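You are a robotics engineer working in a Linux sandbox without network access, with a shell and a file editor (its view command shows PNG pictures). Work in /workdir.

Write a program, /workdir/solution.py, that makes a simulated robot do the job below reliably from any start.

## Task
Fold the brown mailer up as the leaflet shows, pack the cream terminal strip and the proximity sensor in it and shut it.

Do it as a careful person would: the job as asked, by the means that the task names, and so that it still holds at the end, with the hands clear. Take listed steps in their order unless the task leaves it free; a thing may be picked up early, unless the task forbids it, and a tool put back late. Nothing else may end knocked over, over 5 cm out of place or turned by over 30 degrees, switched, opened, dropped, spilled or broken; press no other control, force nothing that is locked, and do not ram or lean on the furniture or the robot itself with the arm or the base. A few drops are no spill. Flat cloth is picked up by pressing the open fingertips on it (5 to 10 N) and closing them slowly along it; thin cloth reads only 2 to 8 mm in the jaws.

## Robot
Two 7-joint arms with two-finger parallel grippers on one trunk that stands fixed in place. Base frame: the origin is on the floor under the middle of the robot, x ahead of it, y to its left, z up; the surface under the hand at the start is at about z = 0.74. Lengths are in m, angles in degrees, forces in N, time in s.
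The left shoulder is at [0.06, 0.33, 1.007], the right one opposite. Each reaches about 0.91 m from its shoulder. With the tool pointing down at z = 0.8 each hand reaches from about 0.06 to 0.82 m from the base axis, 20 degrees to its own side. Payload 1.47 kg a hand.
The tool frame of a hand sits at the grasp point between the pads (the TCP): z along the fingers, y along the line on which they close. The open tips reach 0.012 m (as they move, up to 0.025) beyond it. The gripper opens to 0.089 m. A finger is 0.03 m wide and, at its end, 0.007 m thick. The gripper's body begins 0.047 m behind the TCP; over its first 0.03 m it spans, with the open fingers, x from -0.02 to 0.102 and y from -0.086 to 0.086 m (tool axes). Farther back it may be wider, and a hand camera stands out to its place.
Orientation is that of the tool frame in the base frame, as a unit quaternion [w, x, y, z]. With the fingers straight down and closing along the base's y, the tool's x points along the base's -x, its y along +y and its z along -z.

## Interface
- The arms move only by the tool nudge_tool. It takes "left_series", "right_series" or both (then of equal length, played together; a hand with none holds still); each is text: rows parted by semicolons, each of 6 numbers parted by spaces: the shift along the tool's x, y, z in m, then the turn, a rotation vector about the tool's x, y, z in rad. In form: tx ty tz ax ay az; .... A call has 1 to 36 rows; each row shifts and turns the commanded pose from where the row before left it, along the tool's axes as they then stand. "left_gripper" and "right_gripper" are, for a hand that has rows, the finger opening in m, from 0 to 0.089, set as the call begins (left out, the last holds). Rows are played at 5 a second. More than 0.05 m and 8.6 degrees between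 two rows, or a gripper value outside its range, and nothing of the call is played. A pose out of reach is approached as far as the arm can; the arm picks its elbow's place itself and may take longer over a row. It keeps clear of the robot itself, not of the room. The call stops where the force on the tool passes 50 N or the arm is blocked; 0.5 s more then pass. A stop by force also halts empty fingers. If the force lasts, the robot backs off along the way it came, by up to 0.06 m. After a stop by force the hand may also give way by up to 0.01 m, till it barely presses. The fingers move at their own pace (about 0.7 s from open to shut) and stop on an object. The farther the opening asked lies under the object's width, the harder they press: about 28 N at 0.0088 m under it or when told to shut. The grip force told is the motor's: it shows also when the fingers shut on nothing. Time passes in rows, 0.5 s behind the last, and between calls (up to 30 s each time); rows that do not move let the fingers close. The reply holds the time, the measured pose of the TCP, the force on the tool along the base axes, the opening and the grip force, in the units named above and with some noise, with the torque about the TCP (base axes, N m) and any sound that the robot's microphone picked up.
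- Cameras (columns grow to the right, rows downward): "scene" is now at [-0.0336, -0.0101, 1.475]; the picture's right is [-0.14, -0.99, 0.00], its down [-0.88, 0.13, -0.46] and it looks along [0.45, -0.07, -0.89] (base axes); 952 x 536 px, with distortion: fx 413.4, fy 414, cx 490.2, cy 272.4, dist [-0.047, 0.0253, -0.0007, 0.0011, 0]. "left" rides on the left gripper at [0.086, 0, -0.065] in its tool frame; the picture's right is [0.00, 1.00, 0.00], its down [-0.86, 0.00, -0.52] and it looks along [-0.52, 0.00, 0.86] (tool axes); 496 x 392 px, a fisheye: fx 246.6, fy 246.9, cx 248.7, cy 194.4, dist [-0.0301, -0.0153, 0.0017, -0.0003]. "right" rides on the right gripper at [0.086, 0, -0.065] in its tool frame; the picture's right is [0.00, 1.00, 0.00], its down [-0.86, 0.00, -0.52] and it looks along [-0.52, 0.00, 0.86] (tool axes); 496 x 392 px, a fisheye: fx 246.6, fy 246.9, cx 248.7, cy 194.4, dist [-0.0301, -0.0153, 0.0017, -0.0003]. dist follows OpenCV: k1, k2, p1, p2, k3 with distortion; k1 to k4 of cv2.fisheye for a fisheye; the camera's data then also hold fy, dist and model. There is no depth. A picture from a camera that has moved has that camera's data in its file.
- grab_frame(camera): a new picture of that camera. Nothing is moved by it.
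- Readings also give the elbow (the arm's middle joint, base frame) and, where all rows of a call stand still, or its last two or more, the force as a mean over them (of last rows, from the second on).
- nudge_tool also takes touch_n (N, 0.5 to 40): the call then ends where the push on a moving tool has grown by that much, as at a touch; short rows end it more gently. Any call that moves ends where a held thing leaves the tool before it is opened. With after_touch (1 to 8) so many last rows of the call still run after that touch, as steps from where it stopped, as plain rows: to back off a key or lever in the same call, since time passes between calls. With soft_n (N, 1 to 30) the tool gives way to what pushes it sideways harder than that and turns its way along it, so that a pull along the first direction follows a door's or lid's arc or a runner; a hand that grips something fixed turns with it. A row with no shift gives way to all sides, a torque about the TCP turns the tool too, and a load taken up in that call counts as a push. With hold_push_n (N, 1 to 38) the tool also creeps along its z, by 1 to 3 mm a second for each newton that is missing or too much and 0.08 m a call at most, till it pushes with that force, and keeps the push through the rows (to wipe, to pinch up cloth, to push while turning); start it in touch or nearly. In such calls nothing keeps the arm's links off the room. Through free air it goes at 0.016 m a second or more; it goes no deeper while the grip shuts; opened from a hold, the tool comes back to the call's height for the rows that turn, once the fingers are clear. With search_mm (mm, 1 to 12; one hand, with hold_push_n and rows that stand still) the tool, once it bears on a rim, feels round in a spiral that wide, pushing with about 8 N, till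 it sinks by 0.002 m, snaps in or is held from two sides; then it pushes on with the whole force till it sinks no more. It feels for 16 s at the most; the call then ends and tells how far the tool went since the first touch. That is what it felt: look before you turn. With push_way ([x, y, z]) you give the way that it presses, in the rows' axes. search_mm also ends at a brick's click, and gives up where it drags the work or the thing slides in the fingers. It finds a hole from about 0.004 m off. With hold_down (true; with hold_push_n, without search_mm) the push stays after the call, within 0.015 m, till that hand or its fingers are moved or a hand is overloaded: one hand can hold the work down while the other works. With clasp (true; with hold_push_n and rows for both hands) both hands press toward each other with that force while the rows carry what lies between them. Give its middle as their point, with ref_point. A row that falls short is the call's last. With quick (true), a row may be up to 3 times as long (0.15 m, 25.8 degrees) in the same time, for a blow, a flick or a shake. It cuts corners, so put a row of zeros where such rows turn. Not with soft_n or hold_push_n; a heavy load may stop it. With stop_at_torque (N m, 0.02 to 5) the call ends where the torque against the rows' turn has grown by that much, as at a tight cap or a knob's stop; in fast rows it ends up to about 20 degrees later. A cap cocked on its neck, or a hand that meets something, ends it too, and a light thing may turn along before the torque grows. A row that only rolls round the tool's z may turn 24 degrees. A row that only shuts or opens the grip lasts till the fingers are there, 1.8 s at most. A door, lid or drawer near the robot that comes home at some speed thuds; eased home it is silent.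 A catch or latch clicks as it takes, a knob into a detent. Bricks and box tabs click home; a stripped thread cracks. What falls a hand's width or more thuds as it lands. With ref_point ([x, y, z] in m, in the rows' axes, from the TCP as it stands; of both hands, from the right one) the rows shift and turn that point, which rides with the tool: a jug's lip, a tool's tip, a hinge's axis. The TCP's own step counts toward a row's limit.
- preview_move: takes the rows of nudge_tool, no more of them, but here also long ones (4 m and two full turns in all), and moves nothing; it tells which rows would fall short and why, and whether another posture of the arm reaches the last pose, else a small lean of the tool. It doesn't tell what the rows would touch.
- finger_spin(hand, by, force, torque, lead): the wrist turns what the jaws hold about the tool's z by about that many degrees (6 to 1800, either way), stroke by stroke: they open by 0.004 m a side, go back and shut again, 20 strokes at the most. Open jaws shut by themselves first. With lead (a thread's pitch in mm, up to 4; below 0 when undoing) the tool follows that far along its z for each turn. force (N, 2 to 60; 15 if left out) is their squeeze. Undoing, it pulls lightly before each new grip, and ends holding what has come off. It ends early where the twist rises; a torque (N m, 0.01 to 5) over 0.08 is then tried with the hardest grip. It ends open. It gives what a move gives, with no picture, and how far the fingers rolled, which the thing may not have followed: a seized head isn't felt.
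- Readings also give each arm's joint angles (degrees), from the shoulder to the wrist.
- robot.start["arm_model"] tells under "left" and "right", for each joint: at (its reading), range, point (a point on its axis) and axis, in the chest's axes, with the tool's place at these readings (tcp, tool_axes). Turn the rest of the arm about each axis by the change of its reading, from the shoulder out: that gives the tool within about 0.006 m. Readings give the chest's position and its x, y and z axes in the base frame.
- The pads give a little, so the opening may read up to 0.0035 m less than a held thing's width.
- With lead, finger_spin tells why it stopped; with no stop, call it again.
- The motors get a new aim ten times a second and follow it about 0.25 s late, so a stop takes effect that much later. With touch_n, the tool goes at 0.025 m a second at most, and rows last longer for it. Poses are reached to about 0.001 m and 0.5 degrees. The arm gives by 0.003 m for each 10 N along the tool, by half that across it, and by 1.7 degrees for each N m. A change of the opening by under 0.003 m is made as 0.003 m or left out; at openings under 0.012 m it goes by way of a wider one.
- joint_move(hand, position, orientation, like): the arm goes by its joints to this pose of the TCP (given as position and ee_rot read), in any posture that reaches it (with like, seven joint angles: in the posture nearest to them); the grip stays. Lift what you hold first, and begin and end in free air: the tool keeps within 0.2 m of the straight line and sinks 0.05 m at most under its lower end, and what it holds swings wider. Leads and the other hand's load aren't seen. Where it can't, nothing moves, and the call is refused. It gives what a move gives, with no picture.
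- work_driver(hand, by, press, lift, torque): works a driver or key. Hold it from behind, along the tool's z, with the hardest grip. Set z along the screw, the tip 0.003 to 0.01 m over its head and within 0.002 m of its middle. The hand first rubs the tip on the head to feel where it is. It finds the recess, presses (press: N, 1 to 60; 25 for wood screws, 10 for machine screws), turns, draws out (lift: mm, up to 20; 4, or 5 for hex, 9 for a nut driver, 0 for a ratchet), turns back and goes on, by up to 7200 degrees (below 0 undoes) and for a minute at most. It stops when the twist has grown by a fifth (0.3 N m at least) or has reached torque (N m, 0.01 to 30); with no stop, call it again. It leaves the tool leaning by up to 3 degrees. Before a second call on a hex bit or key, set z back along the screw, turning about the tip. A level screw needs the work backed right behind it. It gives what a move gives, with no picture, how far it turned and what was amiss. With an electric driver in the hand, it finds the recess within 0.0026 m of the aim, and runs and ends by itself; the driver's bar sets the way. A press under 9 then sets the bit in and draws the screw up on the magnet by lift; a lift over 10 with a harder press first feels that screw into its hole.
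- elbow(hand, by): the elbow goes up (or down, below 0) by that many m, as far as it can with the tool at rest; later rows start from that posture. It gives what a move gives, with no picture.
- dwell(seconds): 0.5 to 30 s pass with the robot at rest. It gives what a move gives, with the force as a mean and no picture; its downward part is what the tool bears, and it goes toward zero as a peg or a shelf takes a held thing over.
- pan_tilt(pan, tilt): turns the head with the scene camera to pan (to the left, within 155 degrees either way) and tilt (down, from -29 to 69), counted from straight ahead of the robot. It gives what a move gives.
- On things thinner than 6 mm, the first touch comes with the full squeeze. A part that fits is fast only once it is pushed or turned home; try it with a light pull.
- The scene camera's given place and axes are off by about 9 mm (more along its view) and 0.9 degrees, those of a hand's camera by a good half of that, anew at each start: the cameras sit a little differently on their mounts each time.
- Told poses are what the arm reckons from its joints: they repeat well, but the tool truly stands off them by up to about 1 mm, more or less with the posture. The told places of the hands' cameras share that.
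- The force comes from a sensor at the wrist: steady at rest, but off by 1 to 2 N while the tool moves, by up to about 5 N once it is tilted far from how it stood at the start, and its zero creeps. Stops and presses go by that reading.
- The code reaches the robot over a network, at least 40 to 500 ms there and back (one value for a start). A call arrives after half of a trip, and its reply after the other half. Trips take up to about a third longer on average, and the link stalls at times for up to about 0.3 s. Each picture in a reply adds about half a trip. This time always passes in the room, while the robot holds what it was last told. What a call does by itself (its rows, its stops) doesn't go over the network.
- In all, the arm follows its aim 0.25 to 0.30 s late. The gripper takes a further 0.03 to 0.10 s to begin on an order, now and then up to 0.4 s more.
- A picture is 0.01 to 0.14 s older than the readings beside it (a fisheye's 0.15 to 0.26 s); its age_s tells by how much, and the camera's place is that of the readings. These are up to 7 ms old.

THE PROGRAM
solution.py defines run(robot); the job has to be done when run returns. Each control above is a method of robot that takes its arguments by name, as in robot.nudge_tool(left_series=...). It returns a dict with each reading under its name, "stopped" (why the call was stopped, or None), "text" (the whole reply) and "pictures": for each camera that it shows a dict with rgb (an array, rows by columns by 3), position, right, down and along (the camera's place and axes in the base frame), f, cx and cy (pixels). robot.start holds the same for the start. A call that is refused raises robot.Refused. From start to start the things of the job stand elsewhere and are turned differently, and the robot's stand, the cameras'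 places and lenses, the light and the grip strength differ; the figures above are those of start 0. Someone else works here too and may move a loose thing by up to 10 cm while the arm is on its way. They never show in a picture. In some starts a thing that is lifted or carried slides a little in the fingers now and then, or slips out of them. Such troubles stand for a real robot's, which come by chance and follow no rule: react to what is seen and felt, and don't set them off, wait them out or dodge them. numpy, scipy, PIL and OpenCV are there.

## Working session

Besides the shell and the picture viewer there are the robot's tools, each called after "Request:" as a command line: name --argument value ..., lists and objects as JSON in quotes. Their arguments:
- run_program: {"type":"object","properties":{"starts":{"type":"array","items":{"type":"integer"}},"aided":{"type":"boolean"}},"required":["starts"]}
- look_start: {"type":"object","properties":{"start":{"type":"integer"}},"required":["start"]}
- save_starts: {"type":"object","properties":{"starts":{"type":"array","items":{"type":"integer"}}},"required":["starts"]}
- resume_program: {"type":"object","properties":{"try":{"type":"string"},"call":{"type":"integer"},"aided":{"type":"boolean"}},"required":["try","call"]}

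Start 0 reads:
time_s: 0.0
left_position: [0.4162, 0.2026, 1.0599]
left_ee_rot: [0.0, -0.001, 1.0, 0.0]
left_wrist_force: [0.0, 0.0, 0.0]
left_wrist_torque: [0.0, 0.0, 0.0]
left_opening: 0.0888
left_finger_force: 0.2
left_joint angles: [38.0, -20.4, -15.3, 121.3, -5.4, 78.5, -155.2]
left_elbow: [0.0249, 0.3751, 1.2991]
right_position: [0.5588, -0.1561, 0.973]
right_ee_rot: [-0.001, -0.001, 1.0, 0.0]
right_wrist_force: [0.0, 0.0, 0.0]
right_wrist_torque: [0.0, 0.0, 0.0]
right_opening: 0.0888
right_finger_force: 0.0
right_joint angles: [-21.7, 15.0, 45.6, 102.2, -11.6, 67.7, -152.7]
right_elbow: [0.1781, -0.336, 1.28]
chest position: [-0.0001, 0.0001, 1.0071]
chest axes: [[1.0, 0.0004, 0.0], [-0.0004, 1.0, 0.0], [0.0, 0.0, 1.0]]
head pan, tilt: [-8.3, 62.9]
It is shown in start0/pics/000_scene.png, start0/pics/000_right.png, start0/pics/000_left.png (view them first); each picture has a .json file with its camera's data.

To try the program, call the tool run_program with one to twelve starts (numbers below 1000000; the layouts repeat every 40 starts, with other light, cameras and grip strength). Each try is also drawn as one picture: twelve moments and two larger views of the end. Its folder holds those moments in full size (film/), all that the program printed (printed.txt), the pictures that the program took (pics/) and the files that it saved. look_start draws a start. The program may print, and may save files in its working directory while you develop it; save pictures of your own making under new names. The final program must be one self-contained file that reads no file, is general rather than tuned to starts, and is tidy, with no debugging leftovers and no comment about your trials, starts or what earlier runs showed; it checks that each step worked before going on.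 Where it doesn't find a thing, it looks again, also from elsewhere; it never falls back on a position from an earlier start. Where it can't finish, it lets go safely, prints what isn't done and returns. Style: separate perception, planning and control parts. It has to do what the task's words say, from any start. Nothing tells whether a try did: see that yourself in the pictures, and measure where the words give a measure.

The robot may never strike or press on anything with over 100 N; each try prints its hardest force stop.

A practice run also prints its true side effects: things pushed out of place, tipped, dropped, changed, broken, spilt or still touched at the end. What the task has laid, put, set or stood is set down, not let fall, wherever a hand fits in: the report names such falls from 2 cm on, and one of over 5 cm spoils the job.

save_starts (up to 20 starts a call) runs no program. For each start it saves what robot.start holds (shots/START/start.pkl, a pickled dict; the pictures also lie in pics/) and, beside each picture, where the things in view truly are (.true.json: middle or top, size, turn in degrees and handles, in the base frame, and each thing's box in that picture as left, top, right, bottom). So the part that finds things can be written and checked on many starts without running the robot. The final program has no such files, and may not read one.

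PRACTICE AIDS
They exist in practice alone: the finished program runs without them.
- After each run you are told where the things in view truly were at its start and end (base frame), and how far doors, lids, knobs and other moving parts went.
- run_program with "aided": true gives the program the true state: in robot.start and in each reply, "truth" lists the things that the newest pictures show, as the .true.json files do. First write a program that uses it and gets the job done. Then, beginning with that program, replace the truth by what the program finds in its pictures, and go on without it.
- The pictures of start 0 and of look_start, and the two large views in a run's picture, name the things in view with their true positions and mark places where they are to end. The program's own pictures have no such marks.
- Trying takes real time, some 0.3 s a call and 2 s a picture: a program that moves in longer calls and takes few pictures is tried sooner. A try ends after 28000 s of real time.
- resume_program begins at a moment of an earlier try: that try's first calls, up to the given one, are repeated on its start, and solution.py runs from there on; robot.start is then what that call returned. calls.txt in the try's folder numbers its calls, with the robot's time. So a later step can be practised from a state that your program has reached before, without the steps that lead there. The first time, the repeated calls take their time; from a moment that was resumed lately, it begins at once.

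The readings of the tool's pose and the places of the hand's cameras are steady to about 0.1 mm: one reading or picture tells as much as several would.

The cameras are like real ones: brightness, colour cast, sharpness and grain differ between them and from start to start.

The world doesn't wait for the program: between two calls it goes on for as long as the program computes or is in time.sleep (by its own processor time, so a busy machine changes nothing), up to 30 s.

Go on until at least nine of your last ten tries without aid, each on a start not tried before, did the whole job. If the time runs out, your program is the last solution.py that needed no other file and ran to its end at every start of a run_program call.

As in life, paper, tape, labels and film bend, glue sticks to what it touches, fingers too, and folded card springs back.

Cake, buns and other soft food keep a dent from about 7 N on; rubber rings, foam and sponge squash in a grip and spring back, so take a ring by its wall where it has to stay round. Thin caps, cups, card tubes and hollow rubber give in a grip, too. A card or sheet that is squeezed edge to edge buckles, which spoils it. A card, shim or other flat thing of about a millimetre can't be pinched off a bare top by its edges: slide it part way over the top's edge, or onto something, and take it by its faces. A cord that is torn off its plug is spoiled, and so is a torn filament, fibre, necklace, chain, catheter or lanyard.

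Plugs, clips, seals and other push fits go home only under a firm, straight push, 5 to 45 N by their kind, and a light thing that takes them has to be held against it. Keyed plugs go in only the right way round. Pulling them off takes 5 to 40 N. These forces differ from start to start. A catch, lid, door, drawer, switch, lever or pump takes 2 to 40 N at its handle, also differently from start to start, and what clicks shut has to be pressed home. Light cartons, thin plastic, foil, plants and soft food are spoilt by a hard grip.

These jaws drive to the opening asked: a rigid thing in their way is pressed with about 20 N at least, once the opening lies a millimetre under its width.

```bash
cd /workdir; ls -laR . | head -50; cat start0/pics/*.json; nproc; free -g; python3 -V
```

```text
.:
total 16
drwxr-xr-x  4 agent agent 4096 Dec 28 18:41 .
drwxr-xr-x 22 root  root  4096 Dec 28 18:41 ..
drwxr-xr-x  2 agent agent 4096 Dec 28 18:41 pics
drwxr-xr-x  3 agent agent 4096 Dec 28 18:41 start0

./pics:
total 8
drwxr-xr-x 2 agent agent 4096 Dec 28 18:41 .
drwxr-xr-x 4 agent agent 4096 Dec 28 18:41 ..

./start0:
total 12
drwxr-xr-x 3 agent agent 4096 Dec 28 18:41 .
drwxr-xr-x 4 agent agent 4096 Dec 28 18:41 ..
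drwxr-xr-x 2 agent agent 4096 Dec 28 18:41 pics

./start0/pics:
total 1164
drwxr-xr-x 2 agent agent   4096 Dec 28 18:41 .
drwxr-xr-x 3 agent agent   4096 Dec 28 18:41 ..
-rw-r--r-- 1 agent agent    270 Jan  1  1970 000_left.json
-rw-r--r-- 1 agent agent 274827 Jan  1  1970 000_left.png
-rw-r--r-- 1 agent agent    271 Jan  1  1970 000_right.json
-rw-r--r-- 1 agent agent 296256 Jan  1  1970 000_right.png
-rw-r--r-- 1 agent agent    278 Jan  1  1970 000_scene.json
-rw-r--r-- 1 agent agent 589874 Jan  1  1970 000_scene.png
{"position": [0.3296, 0.2027, 1.1243], "right": [-0.0022, 1.0, 0.0], "down": [0.8565, 0.0018, 0.5161], "along": [0.5161, 0.0011, -0.8565], "f": 246.6, "cx": 248.7, "cy": 194.4, "fy": 246.9, "dist": [-0.0301, -0.0153, 0.0017, -0.0003], "model": "fisheye", "age_s": 0.172}{"position": [0.4723, -0.1564, 1.0381], "right": [-0.003, 1.0, 0.0001], "down": [0.857, 0.0025, 0.5153], "along": [0.5153, 0.0017, -0.857], "f": 246.6, "cx": 248.7, "cy": 194.4, "fy": 246.9, "dist": [-0.0301, -0.0153, 0.0017, -0.0003], "model": "fisheye", "age_s": 0.188}{"position": [-0.0336, -0.0101, 1.475], "right": [-0.1443, -0.9895, 0.0], "down": [-0.8805, 0.1284, -0.4563], "along": [0.4515, -0.0658, -0.8898], "f": 413.4, "cx": 490.2, "cy": 272.4, "fy": 414.0, "dist": [-0.047, 0.0253, -0.0007, 0.0011, 0], "model": "radial", "age_s": 0.032}2
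               total        used        free      shared  buff/cache   available
Mem:               3           0           3           0           0           3
Swap:              0           0           0
Python 3.13.15
```

View /workdir/start0/pics/000_scene.png

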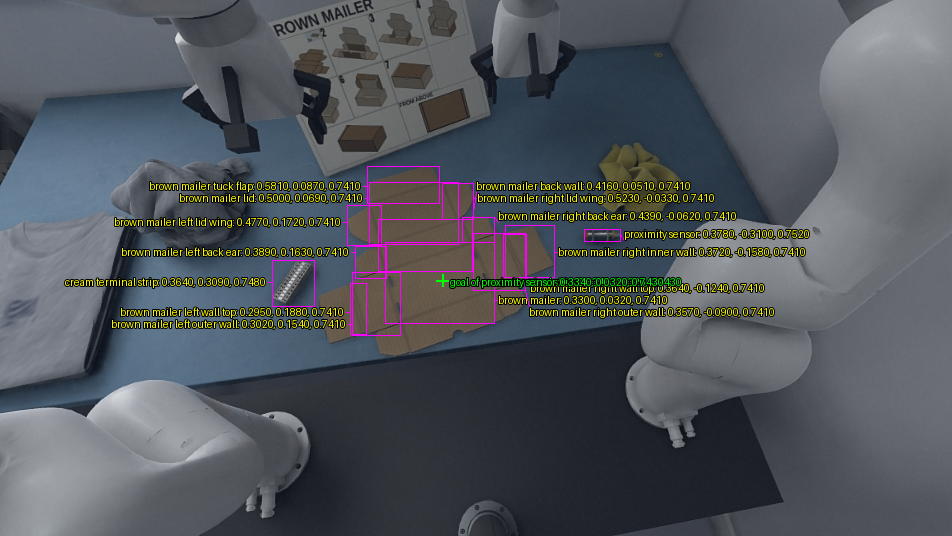

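View /workdir/start0/pics/000_right.png

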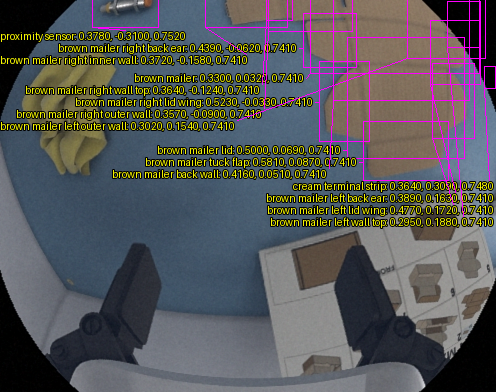

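View /workdir/start0/pics/000_left.png

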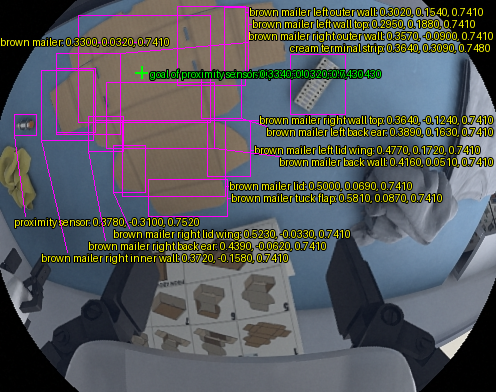

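Request:
save_starts --starts '[0,1,2,3,4,5,6,7,8,9,10,11,12,13,14,15,16,17,18,19]'

```text
shots/0: start.pkl, pics/000_scene.true.json, pics/000_right.true.json, pics/000_left.true.json
shots/1: start.pkl, pics/000_scene.true.json, pics/000_right.true.json, pics/000_left.true.json
shots/2: start.pkl, pics/000_scene.true.json, pics/000_right.true.json, pics/000_left.true.json
shots/3: start.pkl, pics/000_scene.true.json, pics/000_right.true.json, pics/000_left.true.json
shots/4: start.pkl, pics/000_scene.true.json, pics/000_right.true.json, pics/000_left.true.json
shots/5: start.pkl, pics/000_scene.true.json, pics/000_right.true.json, pics/000_left.true.json
shots/6: start.pkl, pics/000_scene.true.json, pics/000_right.true.json, pics/000_left.true.json
shots/7: start.pkl, pics/000_scene.true.json, pics/000_right.true.json, pics/000_left.true.json
shots/8: start.pkl, pics/000_scene.true.json, pics/000_right.true.json, pics/000_left.true.json
shots/9: start.pkl, pics/000_scene.true.json, pics/000_right.true.json, pics/000_left.true.json
shots/10: start.pkl, pics/000_scene.true.json, pics/000_right.true.json, pics/000_left.true.json
shots/11: start.pkl, pics/000_scene.true.json, pics/000_right.true.json, pics/000_left.true.json
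shots/12: start.pkl, pics/000_scene.true.json, pics/000_right.true.json, pics/000_left.true.json
shots/13: start.pkl, pics/000_scene.true.json, pics/000_right.true.json, pics/000_left.true.json
shots/14: start.pkl, pics/000_scene.true.json, pics/000_right.true.json, pics/000_left.true.json
shots/15: start.pkl, pics/000_scene.true.json, pics/000_right.true.json, pics/000_left.true.json
shots/16: start.pkl, pics/000_scene.true.json, pics/000_right.true.json, pics/000_left.true.json
shots/17: start.pkl, pics/000_scene.true.json, pics/000_right.true.json, pics/000_left.true.json
shots/18: start.pkl, pics/000_scene.true.json, pics/000_right.true.json, pics/000_left.true.json
shots/19: start.pkl, pics/000_scene.true.json, pics/000_right.true.json, pics/000_left.true.json
```

```bash
cd /workdir; ls shots shots/0 shots/0/pics; cat shots/0/pics/*scene*.true.json; pip list 2>/dev/null
```

```text
shots:
0
1
10
11
12
13
14
15
16
17
18
19
2
3
4
5
6
7
8
9

shots/0:
pics
start.pkl

shots/0/pics:
000_left.json
000_left.png
000_left.true.json
000_right.json
000_right.png
000_right.true.json
000_scene.json
000_scene.png
000_scene.true.json
{"time_s": 0.0, "things": [{"name": "brown mailer", "centre": [0.33, 0.032, 0.741], "size": [0.186, 0.113, 0.003], "yaw": -77.0, "tilt": 0, "foot_top_z": [0.74, 0.743], "box": [385, 242, 494, 323]}, {"name": "cream terminal strip", "centre": [0.364, 0.309, 0.748], "size": [0.088, 0.03, 0.016], "yaw": 150.0, "tilt": 0, "foot_top_z": [0.74, 0.756], "box": [272, 260, 314, 306]}, {"name": "brown mailer inside", "top": [0.334, 0.032, 0.743], "size": [0.142, 0.086], "yaw": -77.0}, {"name": "proximity sensor", "centre": [0.378, -0.31, 0.752], "size": [0.071, 0.028, 0.024], "yaw": -98.0, "tilt": 0, "foot_top_z": [0.74, 0.764], "box": [584, 229, 620, 241]},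 {"name": "brown mailer right lid wing", "centre": [0.523, -0.033, 0.741], "handles": [[0.539, -0.053, 0.741]], "moves": "turns", "axis": [-0.98, -0.22, 0.0], "pivot": [0.516, -0.011, 0.741], "now": 0.0, "shut_open": [90.0, 0.0], "box": [442, 183, 473, 219]}, {"name": "brown mailer right back ear", "centre": [0.439, -0.062, 0.741], "handles": [[0.44, -0.082, 0.741]], "moves": "turns", "axis": [-0.98, -0.22, 0.0], "pivot": [0.436, -0.037, 0.741], "now": 0.0, "shut_open": [90.0, 0.0], "box": [462, 217, 494, 242]}, {"name": "brown mailer right inner wall", "centre": [0.372, -0.158, 0.741], "handles": [[0.377, -0.181, 0.741]], "moves": "turns", "axis": [-0.98, -0.22, 0.0], "pivot": [0.365, -0.128, 0.741], "now": 0.0, "shut_open": [90.0, 0.0], "box": [505, 225, 554, 277]}, {"name": "brown mailer right wall top", "centre": [0.364, -0.124, 0.741], "moves": "turns", "axis": [-0.98, -0.22, 0.0], "pivot": [0.364, -0.121, 0.741], "now": 0.0, "shut_open": [90.0, 0.0], "box": [503, 234, 526, 277]}, {"name": "brown mailer right outer wall", "centre": [0.357, -0.09, 0.741], "moves": "turns", "axis": [-0.98, -0.22, 0.0], "pivot": [0.35, -0.06, 0.741], "now": -0.0, "shut_open": [90.0, 0.0], "box": [473, 233, 525, 290]}, {"name": "brown mailer left back ear", "centre": [0.389, 0.163, 0.741], "handles": [[0.381, 0.181, 0.741]], "moves": "turns", "axis": [0.98, 0.22, 0.0], "pivot": [0.397, 0.139, 0.741], "now": 0.0, "shut_open": [90.0, 0.0], "box": [355, 246, 386, 278]}, {"name": "brown mailer left lid wing", "centre": [0.477, 0.172, 0.741], "handles": [[0.484, 0.197, 0.741]], "moves": "turns", "axis": [0.98, 0.22, 0.0], "pivot": [0.48, 0.149, 0.741], "now": 0.0, "shut_open": [90.0, 0.0], "box": [347, 205, 381, 245]}, {"name": "brown mailer lid", "centre": [0.5, 0.069, 0.741], "moves": "turns",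 "axis": [0.22, -0.98, 0.0], "pivot": [0.446, 0.058, 0.741], "now": -0.0, "shut_open": [90.0, 0.0], "box": [369, 182, 458, 244]}, {"name": "brown mailer tuck flap", "centre": [0.581, 0.087, 0.741], "handles": [[0.6, 0.092, 0.741]], "moves": "turns", "axis": [0.22, -0.98, 0.0], "pivot": [0.553, 0.081, 0.741], "now": -0.0, "shut_open": [90.0, 0.0], "box": [367, 166, 439, 203]}, {"name": "brown mailer left wall top", "centre": [0.295, 0.188, 0.741], "moves": "turns", "axis": [0.98, 0.22, 0.0], "pivot": [0.296, 0.184, 0.741], "now": 0.0, "shut_open": [90.0, 0.0], "box": [350, 283, 366, 334]}, {"name": "brown mailer left outer wall", "centre": [0.302, 0.154, 0.741], "moves": "turns", "axis": [0.98, 0.22, 0.0], "pivot": [0.309, 0.123, 0.741], "now": -0.0, "shut_open": [90.0, 0.0], "box": [352, 272, 400, 335]}, {"name": "brown mailer back wall", "centre": [0.416, 0.051, 0.741], "moves": "turns", "axis": [0.22, -0.98, 0.0], "pivot": [0.385, 0.044, 0.741], "now": -0.0, "shut_open": [90.0, 0.0], "box": [378, 219, 472, 271]}]}
```

Request:
save_starts --starts '[20,21,22,23,24,25,26,27,28,29,30,31,32,33,34,35,36,37,38,39]'

```text
shots/20: start.pkl, pics/000_scene.true.json, pics/000_right.true.json, pics/000_left.true.json
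shots/21: start.pkl, pics/000_scene.true.json, pics/000_right.true.json, pics/000_left.true.json
shots/22: start.pkl, pics/000_scene.true.json, pics/000_right.true.json, pics/000_left.true.json
shots/23: start.pkl, pics/000_scene.true.json, pics/000_right.true.json, pics/000_left.true.json
shots/24: start.pkl, pics/000_scene.true.json, pics/000_right.true.json, pics/000_left.true.json
shots/25: start.pkl, pics/000_scene.true.json, pics/000_right.true.json, pics/000_left.true.json
shots/26: start.pkl, pics/000_scene.true.json, pics/000_right.true.json, pics/000_left.true.json
shots/27: start.pkl, pics/000_scene.true.json, pics/000_right.true.json, pics/000_left.true.json
shots/28: start.pkl, pics/000_scene.true.json, pics/000_right.true.json, pics/000_left.true.json
shots/29: start.pkl, pics/000_scene.true.json, pics/000_right.true.json, pics/000_left.true.json
shots/30: start.pkl, pics/000_scene.true.json, pics/000_right.true.json, pics/000_left.true.json
shots/31: start.pkl, pics/000_scene.true.json, pics/000_right.true.json, pics/000_left.true.json
shots/32: start.pkl, pics/000_scene.true.json, pics/000_right.true.json, pics/000_left.true.json
shots/33: start.pkl, pics/000_scene.true.json, pics/000_right.true.json, pics/000_left.true.json
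shots/34: start.pkl, pics/000_scene.true.json, pics/000_right.true.json, pics/000_left.true.json
shots/35: start.pkl, pics/000_scene.true.json, pics/000_right.true.json, pics/000_left.true.json
shots/36: start.pkl, pics/000_scene.true.json, pics/000_right.true.json, pics/000_left.true.json
shots/37: start.pkl, pics/000_scene.true.json, pics/000_right.true.json, pics/000_left.true.json
shots/38: start.pkl, pics/000_scene.true.json, pics/000_right.true.json, pics/000_left.true.json
shots/39: start.pkl, pics/000_scene.true.json, pics/000_right.true.json, pics/000_left.true.json
```

```bash
cd /workdir; python3 -c "
import pickle, json
s=pickle.load(open('shots/0/start.pkl','rb'))
for k,v in s.items():
    if k=='pictures':
        for c,p in v.items(): print(c,{a:(b.shape if a=='rgb' else b) for a,b in p.items()})
    else: print(k,':',v)
import glob
for i in range(20):
    th={}
    for f in glob.glob(f'shots/{i}/pics/*.true.json'):
        for t in json.load(open(f))['things']: th[t['name']]=t
    print(i,[ (n,t.get('centre',t.get('top')),t['size'],t['yaw']) for n,t in th.items() if 'size' in t])
"
python3 -c "
import importlib
for m in 'numpy scipy PIL cv2 mujoco matplotlib skimage torch sklearn'.split():
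    try: print(m, importlib.import_module(m).__version__)
    except Exception as e: print(m,'no')
"
```

```text
stopped : None
text : time_s: 0.0
left_position: [0.4162, 0.2026, 1.0599]
left_ee_rot: [0.0, -0.001, 1.0, 0.0]
left_wrist_force: [0.0, 0.0, 0.0]
left_wrist_torque: [0.0, 0.0, 0.0]
left_opening: 0.0888
left_finger_force: 0.2
left_joint angles: [38.0, -20.4, -15.3, 121.3, -5.4, 78.5, -155.2]
left_elbow: [0.0249, 0.3751, 1.2991]
right_position: [0.5588, -0.1561, 0.973]
right_ee_rot: [-0.001, -0.001, 1.0, 0.0]
right_wrist_force: [0.0, 0.0, 0.0]
right_wrist_torque: [0.0, 0.0, 0.0]
right_opening: 0.0888
right_finger_force: 0.0
right_joint angles: [-21.7, 15.0, 45.6, 102.2, -11.6, 67.7, -152.7]
right_elbow: [0.1781, -0.336, 1.28]
chest position: [-0.0001, 0.0001, 1.0071]
chest axes: [[1.0, 0.0004, 0.0], [-0.0004, 1.0, 0.0], [0.0, 0.0, 1.0]]
head pan, tilt: [-8.3, 62.9]
time_s : 0.0
left_position : [0.4162, 0.2026, 1.0599]
left_ee_rot : [0.0, -0.001, 1.0, 0.0]
left_wrist_force : [0.0, 0.0, 0.0]
left_wrist_torque : [0.0, 0.0, 0.0]
left_opening : 0.0888
left_finger_force : 0.2
left_joint angles : [38.0, -20.4, -15.3, 121.3, -5.4, 78.5, -155.2]
left_elbow : [0.0249, 0.3751, 1.2991]
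right_position : [0.5588, -0.1561, 0.973]
right_ee_rot : [-0.001, -0.001, 1.0, 0.0]
right_wrist_force : [0.0, 0.0, 0.0]
right_wrist_torque : [0.0, 0.0, 0.0]
right_opening : 0.0888
right_finger_force : 0.0
right_joint angles : [-21.7, 15.0, 45.6, 102.2, -11.6, 67.7, -152.7]
right_elbow : [0.1781, -0.336, 1.28]
chest position : [-0.0001, 0.0001, 1.0071]
chest axes : [[1.0, 0.0004, 0.0], [-0.0004, 1.0, 0.0], [0.0, 0.0, 1.0]]
head pan, tilt : [-8.3, 62.9]
scene {'position': array([-0.0336, -0.0101,  1.475 ]), 'right': array([-0.1443, -0.9895,  0.    ]), 'down': array([-0.8805,  0.1284, -0.4563]), 'along': array([ 0.4515, -0.0658, -0.8898]), 'f': 413.4, 'cx': 490.2, 'cy': 272.4, 'fy': 414.0, 'dist': array([-0.047 ,  0.0253, -0.0007,  0.0011,  0.    ]), 'model': 'radial', 'age_s': 0.032, 'rgb': (536, 952, 3)}
right {'position': array([ 0.4723, -0.1564,  1.0381]), 'right': array([-3.e-03,  1.e+00,  1.e-04]), 'down': array([0.857 , 0.0025, 0.5153]), 'along': array([ 0.5153,  0.0017, -0.857 ]), 'f': 246.6, 'cx': 248.7, 'cy': 194.4, 'fy': 246.9, 'dist': array([-0.0301, -0.0153,  0.0017, -0.0003]), 'model': 'fisheye', 'age_s': 0.188, 'rgb': (392, 496, 3)}
left {'position': array([0.3296, 0.2027, 1.1243]), 'right': array([-0.0022,  1.    ,  0.    ]), 'down': array([0.8565, 0.0018, 0.5161]), 'along': array([ 0.5161,  0.0011, -0.8565]), 'f': 246.6, 'cx': 248.7, 'cy': 194.4, 'fy': 246.9, 'dist': array([-0.0301, -0.0153,  0.0017, -0.0003]), 'model': 'fisheye', 'age_s': 0.172, 'rgb': (392, 496, 3)}
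arm_model : {'left': {'at': [38.02, -20.43, -15.29, 121.31, -5.37, 78.51, -155.22], 'range': [[-175.0, 175.0], [-116.0, 118.0], [-175.0, 175.0], [-3.0, 181.0], [-175.0, 175.0], [-95.0, 178.0], [-175.0, 175.0]], 'point': [[0.06, 0.33, 0.0], [0.06, 0.33, 0.0], [-0.0206, 0.393, 0.2746], [0.0254, 0.3747, 0.2923], [0.3472, 0.2344, 0.2996], [0.3472, 0.2344, 0.2996], [0.4162, 0.2026, 0.2026]], 'axis': [[0.0, 0.0, -1.0], [0.616, 0.7878, 0.0], [0.2749, -0.215, -0.9371], [0.3995, 0.9121, -0.092], [-0.8901, 0.41, 0.1993], [0.4183, 0.9083, -0.0003], [0.0002, 0.0002, 1.0]], 'slides': [False, False, False, False, False, False, False], 'tcp': [0.4162, 0.2026, 0.0528], 'tool_axes': [[-1.0, -0.0009, 0.0002], [-0.0009, 1.0, -0.0002], [-0.0002, -0.0002, -1.0]]}, 'right': {'at': [-21.69, 15.05, 45.59, 102.17, -11.55, 67.66, -152.74], 'range': [[-175.0, 175.0], [-116.0, 118.0], [-175.0, 175.0], [-3.0, 181.0], [-175.0, 175.0], [-95.0, 178.0], [-175.0, 175.0]], 'point': [[0.06, -0.33, 0.0], [0.06, -0.33, 0.0], [0.1307, -0.3581, 0.283], [0.1775, -0.3364, 0.2734], [0.4916, -0.1913, 0.213], [0.4916, -0.1913, 0.213], [0.5589, -0.1564, 0.116]], 'axis': [[0.0, 0.0, 1.0], [0.3695, 0.9292, 0.0], [0.2413, -0.0959, 0.9657], [-0.3825, 0.9052, 0.1855], [0.821, 0.425, -0.3812], [-0.4596, 0.8881, 0.0004], [-0.0012, -0.0002, -1.0]], 'slides': [False, False, False, False, False, False, False], 'tcp': [0.5588, -0.1564, -0.0338], 'tool_axes': [[-1.0, -0.0018, 0.0012], [-0.0018, 1.0, -0.0002], [-0.0012, -0.0002, -1.0]]}}
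0 [('brown mailer', [0.33, 0.032, 0.741], [0.186, 0.113, 0.003], -77.0), ('cream terminal strip', [0.364, 0.309, 0.748], [0.088, 0.03, 0.016], 150.0), ('brown mailer inside', [0.334, 0.032, 0.743], [0.142, 0.086], -77.0), ('proximity sensor', [0.378, -0.31, 0.752], [0.071, 0.028, 0.024], -98.0)]
1 [('brown mailer', [0.361, -0.122, 0.741], [0.186, 0.113, 0.003], -111.0), ('cream terminal strip', [0.342, 0.205, 0.748], [0.088, 0.03, 0.016], 163.0), ('brown mailer inside', [0.365, -0.124, 0.743], [0.142, 0.086], -111.0), ('proximity sensor', [0.346, -0.423, 0.752], [0.071, 0.028, 0.024], -68.0)]
2 [('brown mailer', [0.376, -0.091, 0.741], [0.186, 0.113, 0.003], -64.0), ('cream terminal strip', [0.376, 0.298, 0.748], [0.088, 0.03, 0.016], 144.0), ('brown mailer inside', [0.379, -0.089, 0.743], [0.142, 0.086], -64.0), ('proximity sensor', [0.341, -0.375, 0.752], [0.071, 0.028, 0.024], -83.0)]
3 [('brown mailer', [0.388, -0.078, 0.741], [0.186, 0.113, 0.003], -79.0), ('cream terminal strip', [0.368, 0.289, 0.748], [0.088, 0.03, 0.016], 46.0), ('brown mailer inside', [0.392, -0.077, 0.743], [0.142, 0.086], -79.0), ('proximity sensor', [0.386, -0.414, 0.752], [0.071, 0.028, 0.024], -66.0)]
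4 [('brown mailer', [0.568, -0.058, 0.741], [0.186, 0.113, 0.003], -89.0), ('cream terminal strip', [0.608, 0.336, 0.748], [0.088, 0.03, 0.016], -148.0), ('brown mailer inside', [0.572, -0.058, 0.743], [0.142, 0.086], -89.0), ('proximity sensor', [0.62, -0.351, 0.752], [0.071, 0.028, 0.024], -97.0)]
5 [('brown mailer', [0.374, -0.154, 0.741], [0.186, 0.113, 0.003], -83.0), ('cream terminal strip', [0.373, 0.235, 0.748], [0.088, 0.03, 0.016], 81.0), ('brown mailer inside', [0.378, -0.153, 0.743], [0.142, 0.086], -83.0), ('proximity sensor', [0.35, -0.441, 0.752], [0.071, 0.028, 0.024], -86.0), ('mailer leaflet', [0.787, -0.084, 0.873], [0.42, 0.193, 0.265], -92.0)]
6 [('brown mailer', [0.385, -0.051, 0.741], [0.186, 0.113, 0.003], -93.0), ('cream terminal strip', [0.385, 0.306, 0.748], [0.088, 0.03, 0.016], -76.0), ('brown mailer inside', [0.389, -0.051, 0.743], [0.142, 0.086], -93.0), ('proximity sensor', [0.378, -0.373, 0.752], [0.071, 0.028, 0.024], -107.0)]
7 [('brown mailer', [0.429, -0.163, 0.741], [0.186, 0.113, 0.003], -93.0), ('cream terminal strip', [0.403, 0.159, 0.748], [0.088, 0.03, 0.016], -169.0), ('brown mailer inside', [0.433, -0.163, 0.743], [0.142, 0.086], -93.0), ('proximity sensor', [0.395, -0.49, 0.752], [0.071, 0.028, 0.024], -80.0)]
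8 [('brown mailer', [0.312, -0.092, 0.741], [0.186, 0.113, 0.003], -99.0), ('cream terminal strip', [0.382, 0.216, 0.748], [0.088, 0.03, 0.016], -102.0), ('brown mailer inside', [0.316, -0.093, 0.743], [0.142, 0.086], -99.0), ('proximity sensor', [0.372, -0.416, 0.752], [0.071, 0.028, 0.024], -61.0)]
9 [('brown mailer', [0.347, -0.18, 0.741], [0.186, 0.113, 0.003], -106.0), ('cream terminal strip', [0.372, 0.151, 0.748], [0.088, 0.03, 0.016], -88.0), ('brown mailer inside', [0.351, -0.181, 0.743], [0.142, 0.086], -106.0), ('proximity sensor', [0.363, -0.47, 0.752], [0.071, 0.028, 0.024], -68.0)]
10 [('brown mailer', [0.419, -0.051, 0.741], [0.186, 0.113, 0.003], -62.0), ('cream terminal strip', [0.44, 0.3, 0.748], [0.088, 0.03, 0.016], -123.0), ('brown mailer inside', [0.422, -0.05, 0.743], [0.142, 0.086], -62.0), ('proximity sensor', [0.447, -0.41, 0.752], [0.071, 0.028, 0.024], -116.0)]
11 [('brown mailer', [0.305, 0.019, 0.741], [0.186, 0.113, 0.003], -95.0), ('cream terminal strip', [0.34, 0.329, 0.748], [0.088, 0.03, 0.016], 51.0), ('brown mailer inside', [0.309, 0.019, 0.743], [0.142, 0.086], -95.0), ('proximity sensor', [0.355, -0.285, 0.752], [0.071, 0.028, 0.024], -76.0)]
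12 [('brown mailer', [0.48, -0.134, 0.741], [0.186, 0.113, 0.003], -112.0), ('cream terminal strip', [0.434, 0.256, 0.748], [0.088, 0.03, 0.016], 53.0), ('brown mailer inside', [0.484, -0.136, 0.743], [0.142, 0.086], -112.0), ('proximity sensor', [0.437, -0.441, 0.752], [0.071, 0.028, 0.024], -106.0)]
13 [('brown mailer', [0.374, -0.197, 0.741], [0.186, 0.113, 0.003], -77.0), ('cream terminal strip', [0.36, 0.171, 0.748], [0.088, 0.03, 0.016], -88.0), ('brown mailer inside', [0.378, -0.196, 0.743], [0.142, 0.086], -77.0), ('proximity sensor', [0.36, -0.43, 0.752], [0.071, 0.028, 0.024], -90.0)]
14 [('brown mailer', [0.487, -0.087, 0.741], [0.186, 0.113, 0.003], -79.0), ('cream terminal strip', [0.452, 0.294, 0.748], [0.088, 0.03, 0.016], 0.0), ('brown mailer inside', [0.491, -0.086, 0.743], [0.142, 0.086], -79.0), ('proximity sensor', [0.467, -0.406, 0.752], [0.071, 0.028, 0.024], -77.0)]
15 [('brown mailer', [0.362, 0.035, 0.741], [0.186, 0.113, 0.003], -80.0), ('cream terminal strip', [0.374, 0.348, 0.748], [0.088, 0.03, 0.016], 113.0), ('brown mailer inside', [0.366, 0.035, 0.743], [0.142, 0.086], -80.0), ('proximity sensor', [0.343, -0.301, 0.752], [0.071, 0.028, 0.024], -99.0)]
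16 [('brown mailer', [0.595, 0.032, 0.741], [0.186, 0.113, 0.003], -72.0), ('cream terminal strip', [0.627, 0.361, 0.748], [0.088, 0.03, 0.016], 45.0), ('brown mailer inside', [0.599, 0.033, 0.743], [0.142, 0.086], -72.0), ('proximity sensor', [0.624, -0.271, 0.752], [0.071, 0.028, 0.024], -71.0)]
17 [('brown mailer', [0.355, -0.159, 0.741], [0.186, 0.113, 0.003], -109.0), ('cream terminal strip', [0.367, 0.198, 0.748], [0.088, 0.03, 0.016], 135.0), ('brown mailer inside', [0.359, -0.16, 0.743], [0.142, 0.086], -109.0), ('proximity sensor', [0.37, -0.475, 0.752], [0.071, 0.028, 0.024], -118.0)]
18 [('brown mailer', [0.469, -0.058, 0.741], [0.186, 0.113, 0.003], -87.0), ('cream terminal strip', [0.524, 0.341, 0.748], [0.088, 0.03, 0.016], 124.0), ('brown mailer inside', [0.473, -0.058, 0.743], [0.142, 0.086], -87.0), ('proximity sensor', [0.516, -0.356, 0.752], [0.071, 0.028, 0.024], -99.0)]
19 [('brown mailer', [0.425, -0.171, 0.741], [0.186, 0.113, 0.003], -114.0), ('cream terminal strip', [0.427, 0.243, 0.748], [0.088, 0.03, 0.016], -163.0), ('brown mailer inside', [0.428, -0.172, 0.743], [0.142, 0.086], -114.0), ('proximity sensor', [0.414, -0.428, 0.752], [0.071, 0.028, 0.024], -109.0)]
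numpy 2.3.5
scipy 1.16.1
PIL 12.3.0
cv2 4.12.0
mujoco 3.10.0
matplotlib no
skimage no
torch no
sklearn no
```

```bash
cd /workdir; mkdir -p v; python3 -c "
import pickle, json, glob, cv2, numpy as np
for i in range(20,40):
    th={}
    for f in glob.glob(f'shots/{i}/pics/*.true.json'):
        for t in json.load(open(f))['things']: th[t['name']]=t
    print(i,[ (n,t.get('centre',t.get('top')),t['size'],t['yaw']) for n,t in th.items() if 'size' in t and 'inside' not in n])
for k in range(5):
    ims=[cv2.imread(f'shots/{i}/pics/000_scene.png') for i in range(k*8,k*8+8)]
    for j,im in enumerate(ims): cv2.putText(im,str(k*8+j),(10,40),0,1.4,(0,0,255),3)
    cv2.imwrite(f'v/m{k}.png',np.vstack([np.hstack(ims[2*r:2*r+2]) for r in range(4)]))
"

```

```text
20 [('brown mailer', [0.375, -0.201, 0.741], [0.186, 0.113, 0.003], -126.0), ('cream terminal strip', [0.363, 0.234, 0.748], [0.088, 0.03, 0.016], 133.0), ('proximity sensor', [0.338, -0.454, 0.752], [0.071, 0.028, 0.024], -102.0)]
21 [('brown mailer', [0.427, -0.158, 0.741], [0.186, 0.113, 0.003], -108.0), ('cream terminal strip', [0.435, 0.178, 0.748], [0.088, 0.03, 0.016], 179.0), ('proximity sensor', [0.426, -0.449, 0.752], [0.071, 0.028, 0.024], -83.0)]
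22 [('brown mailer', [0.408, -0.049, 0.741], [0.186, 0.113, 0.003], -96.0), ('cream terminal strip', [0.427, 0.342, 0.748], [0.088, 0.03, 0.016], 37.0), ('proximity sensor', [0.408, -0.367, 0.752], [0.071, 0.028, 0.024], -126.0)]
23 [('brown mailer', [0.381, 0.003, 0.741], [0.186, 0.113, 0.003], -93.0), ('cream terminal strip', [0.362, 0.389, 0.748], [0.088, 0.03, 0.016], -164.0), ('proximity sensor', [0.364, -0.311, 0.752], [0.071, 0.028, 0.024], -115.0)]
24 [('brown mailer', [0.457, -0.058, 0.741], [0.186, 0.113, 0.003], -94.0), ('cream terminal strip', [0.472, 0.262, 0.748], [0.088, 0.03, 0.016], 145.0), ('proximity sensor', [0.471, -0.385, 0.752], [0.071, 0.028, 0.024], -98.0)]
25 [('brown mailer', [0.43, -0.07, 0.741], [0.186, 0.113, 0.003], -88.0), ('cream terminal strip', [0.479, 0.3, 0.748], [0.088, 0.03, 0.016], -92.0), ('proximity sensor', [0.46, -0.33, 0.752], [0.071, 0.028, 0.024], -90.0)]
26 [('brown mailer', [0.374, -0.082, 0.741], [0.186, 0.113, 0.003], -66.0), ('cream terminal strip', [0.435, 0.347, 0.748], [0.088, 0.03, 0.016], -175.0), ('proximity sensor', [0.431, -0.365, 0.752], [0.071, 0.028, 0.024], -71.0)]
27 [('brown mailer', [0.364, -0.103, 0.741], [0.186, 0.113, 0.003], -85.0), ('cream terminal strip', [0.339, 0.266, 0.748], [0.088, 0.03, 0.016], 107.0), ('proximity sensor', [0.337, -0.42, 0.752], [0.071, 0.028, 0.024], -66.0)]
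28 [('brown mailer', [0.372, -0.046, 0.741], [0.186, 0.113, 0.003], -70.0), ('cream terminal strip', [0.367, 0.272, 0.748], [0.088, 0.03, 0.016], -1.0), ('proximity sensor', [0.369, -0.369, 0.752], [0.071, 0.028, 0.024], -106.0)]
29 [('brown mailer', [0.575, -0.038, 0.741], [0.186, 0.113, 0.003], -97.0), ('cream terminal strip', [0.591, 0.305, 0.748], [0.088, 0.03, 0.016], -43.0), ('proximity sensor', [0.59, -0.335, 0.752], [0.071, 0.028, 0.024], -76.0)]
30 [('brown mailer', [0.458, -0.246, 0.741], [0.186, 0.113, 0.003], -65.0), ('cream terminal strip', [0.449, 0.212, 0.748], [0.088, 0.03, 0.016], -51.0), ('proximity sensor', [0.454, -0.485, 0.752], [0.071, 0.028, 0.024], -76.0)]
31 [('brown mailer', [0.552, -0.003, 0.741], [0.186, 0.113, 0.003], -84.0), ('cream terminal strip', [0.63, 0.338, 0.748], [0.088, 0.03, 0.016], 2.0), ('proximity sensor', [0.629, -0.326, 0.752], [0.071, 0.028, 0.024], -117.0)]
32 [('brown mailer', [0.348, -0.097, 0.741], [0.186, 0.113, 0.003], -70.0), ('cream terminal strip', [0.343, 0.213, 0.748], [0.088, 0.03, 0.016], -74.0), ('proximity sensor', [0.338, -0.369, 0.752], [0.071, 0.028, 0.024], -81.0)]
33 [('brown mailer', [0.414, -0.132, 0.741], [0.186, 0.113, 0.003], -73.0), ('cream terminal strip', [0.449, 0.203, 0.748], [0.088, 0.03, 0.016], -21.0), ('proximity sensor', [0.473, -0.439, 0.752], [0.071, 0.028, 0.024], -96.0)]
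34 [('brown mailer', [0.356, -0.031, 0.741], [0.186, 0.113, 0.003], -107.0), ('cream terminal strip', [0.336, 0.298, 0.748], [0.088, 0.03, 0.016], 49.0), ('proximity sensor', [0.369, -0.35, 0.752], [0.071, 0.028, 0.024], -113.0)]
35 [('brown mailer', [0.315, -0.008, 0.741], [0.186, 0.113, 0.003], -104.0), ('cream terminal strip', [0.346, 0.333, 0.748], [0.088, 0.03, 0.016], -9.0), ('proximity sensor', [0.384, -0.321, 0.752], [0.071, 0.028, 0.024], -86.0)]
36 [('brown mailer', [0.381, -0.082, 0.741], [0.186, 0.113, 0.003], -62.0), ('cream terminal strip', [0.401, 0.236, 0.748], [0.088, 0.03, 0.016], -1.0), ('proximity sensor', [0.41, -0.392, 0.752], [0.071, 0.028, 0.024], -65.0)]
37 [('brown mailer', [0.429, -0.071, 0.741], [0.186, 0.113, 0.003], -94.0), ('cream terminal strip', [0.431, 0.362, 0.748], [0.088, 0.03, 0.016], -54.0), ('proximity sensor', [0.433, -0.373, 0.752], [0.071, 0.028, 0.024], -95.0)]
38 [('brown mailer', [0.418, -0.062, 0.741], [0.186, 0.113, 0.003], -79.0), ('cream terminal strip', [0.459, 0.267, 0.748], [0.088, 0.03, 0.016], -127.0), ('proximity sensor', [0.451, -0.356, 0.752], [0.071, 0.028, 0.024], -77.0)]
39 [('brown mailer', [0.456, -0.056, 0.741], [0.186, 0.113, 0.003], -76.0), ('cream terminal strip', [0.455, 0.298, 0.748], [0.088, 0.03, 0.016], 30.0), ('proximity sensor', [0.464, -0.378, 0.752], [0.071, 0.028, 0.024], -117.0)]
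```

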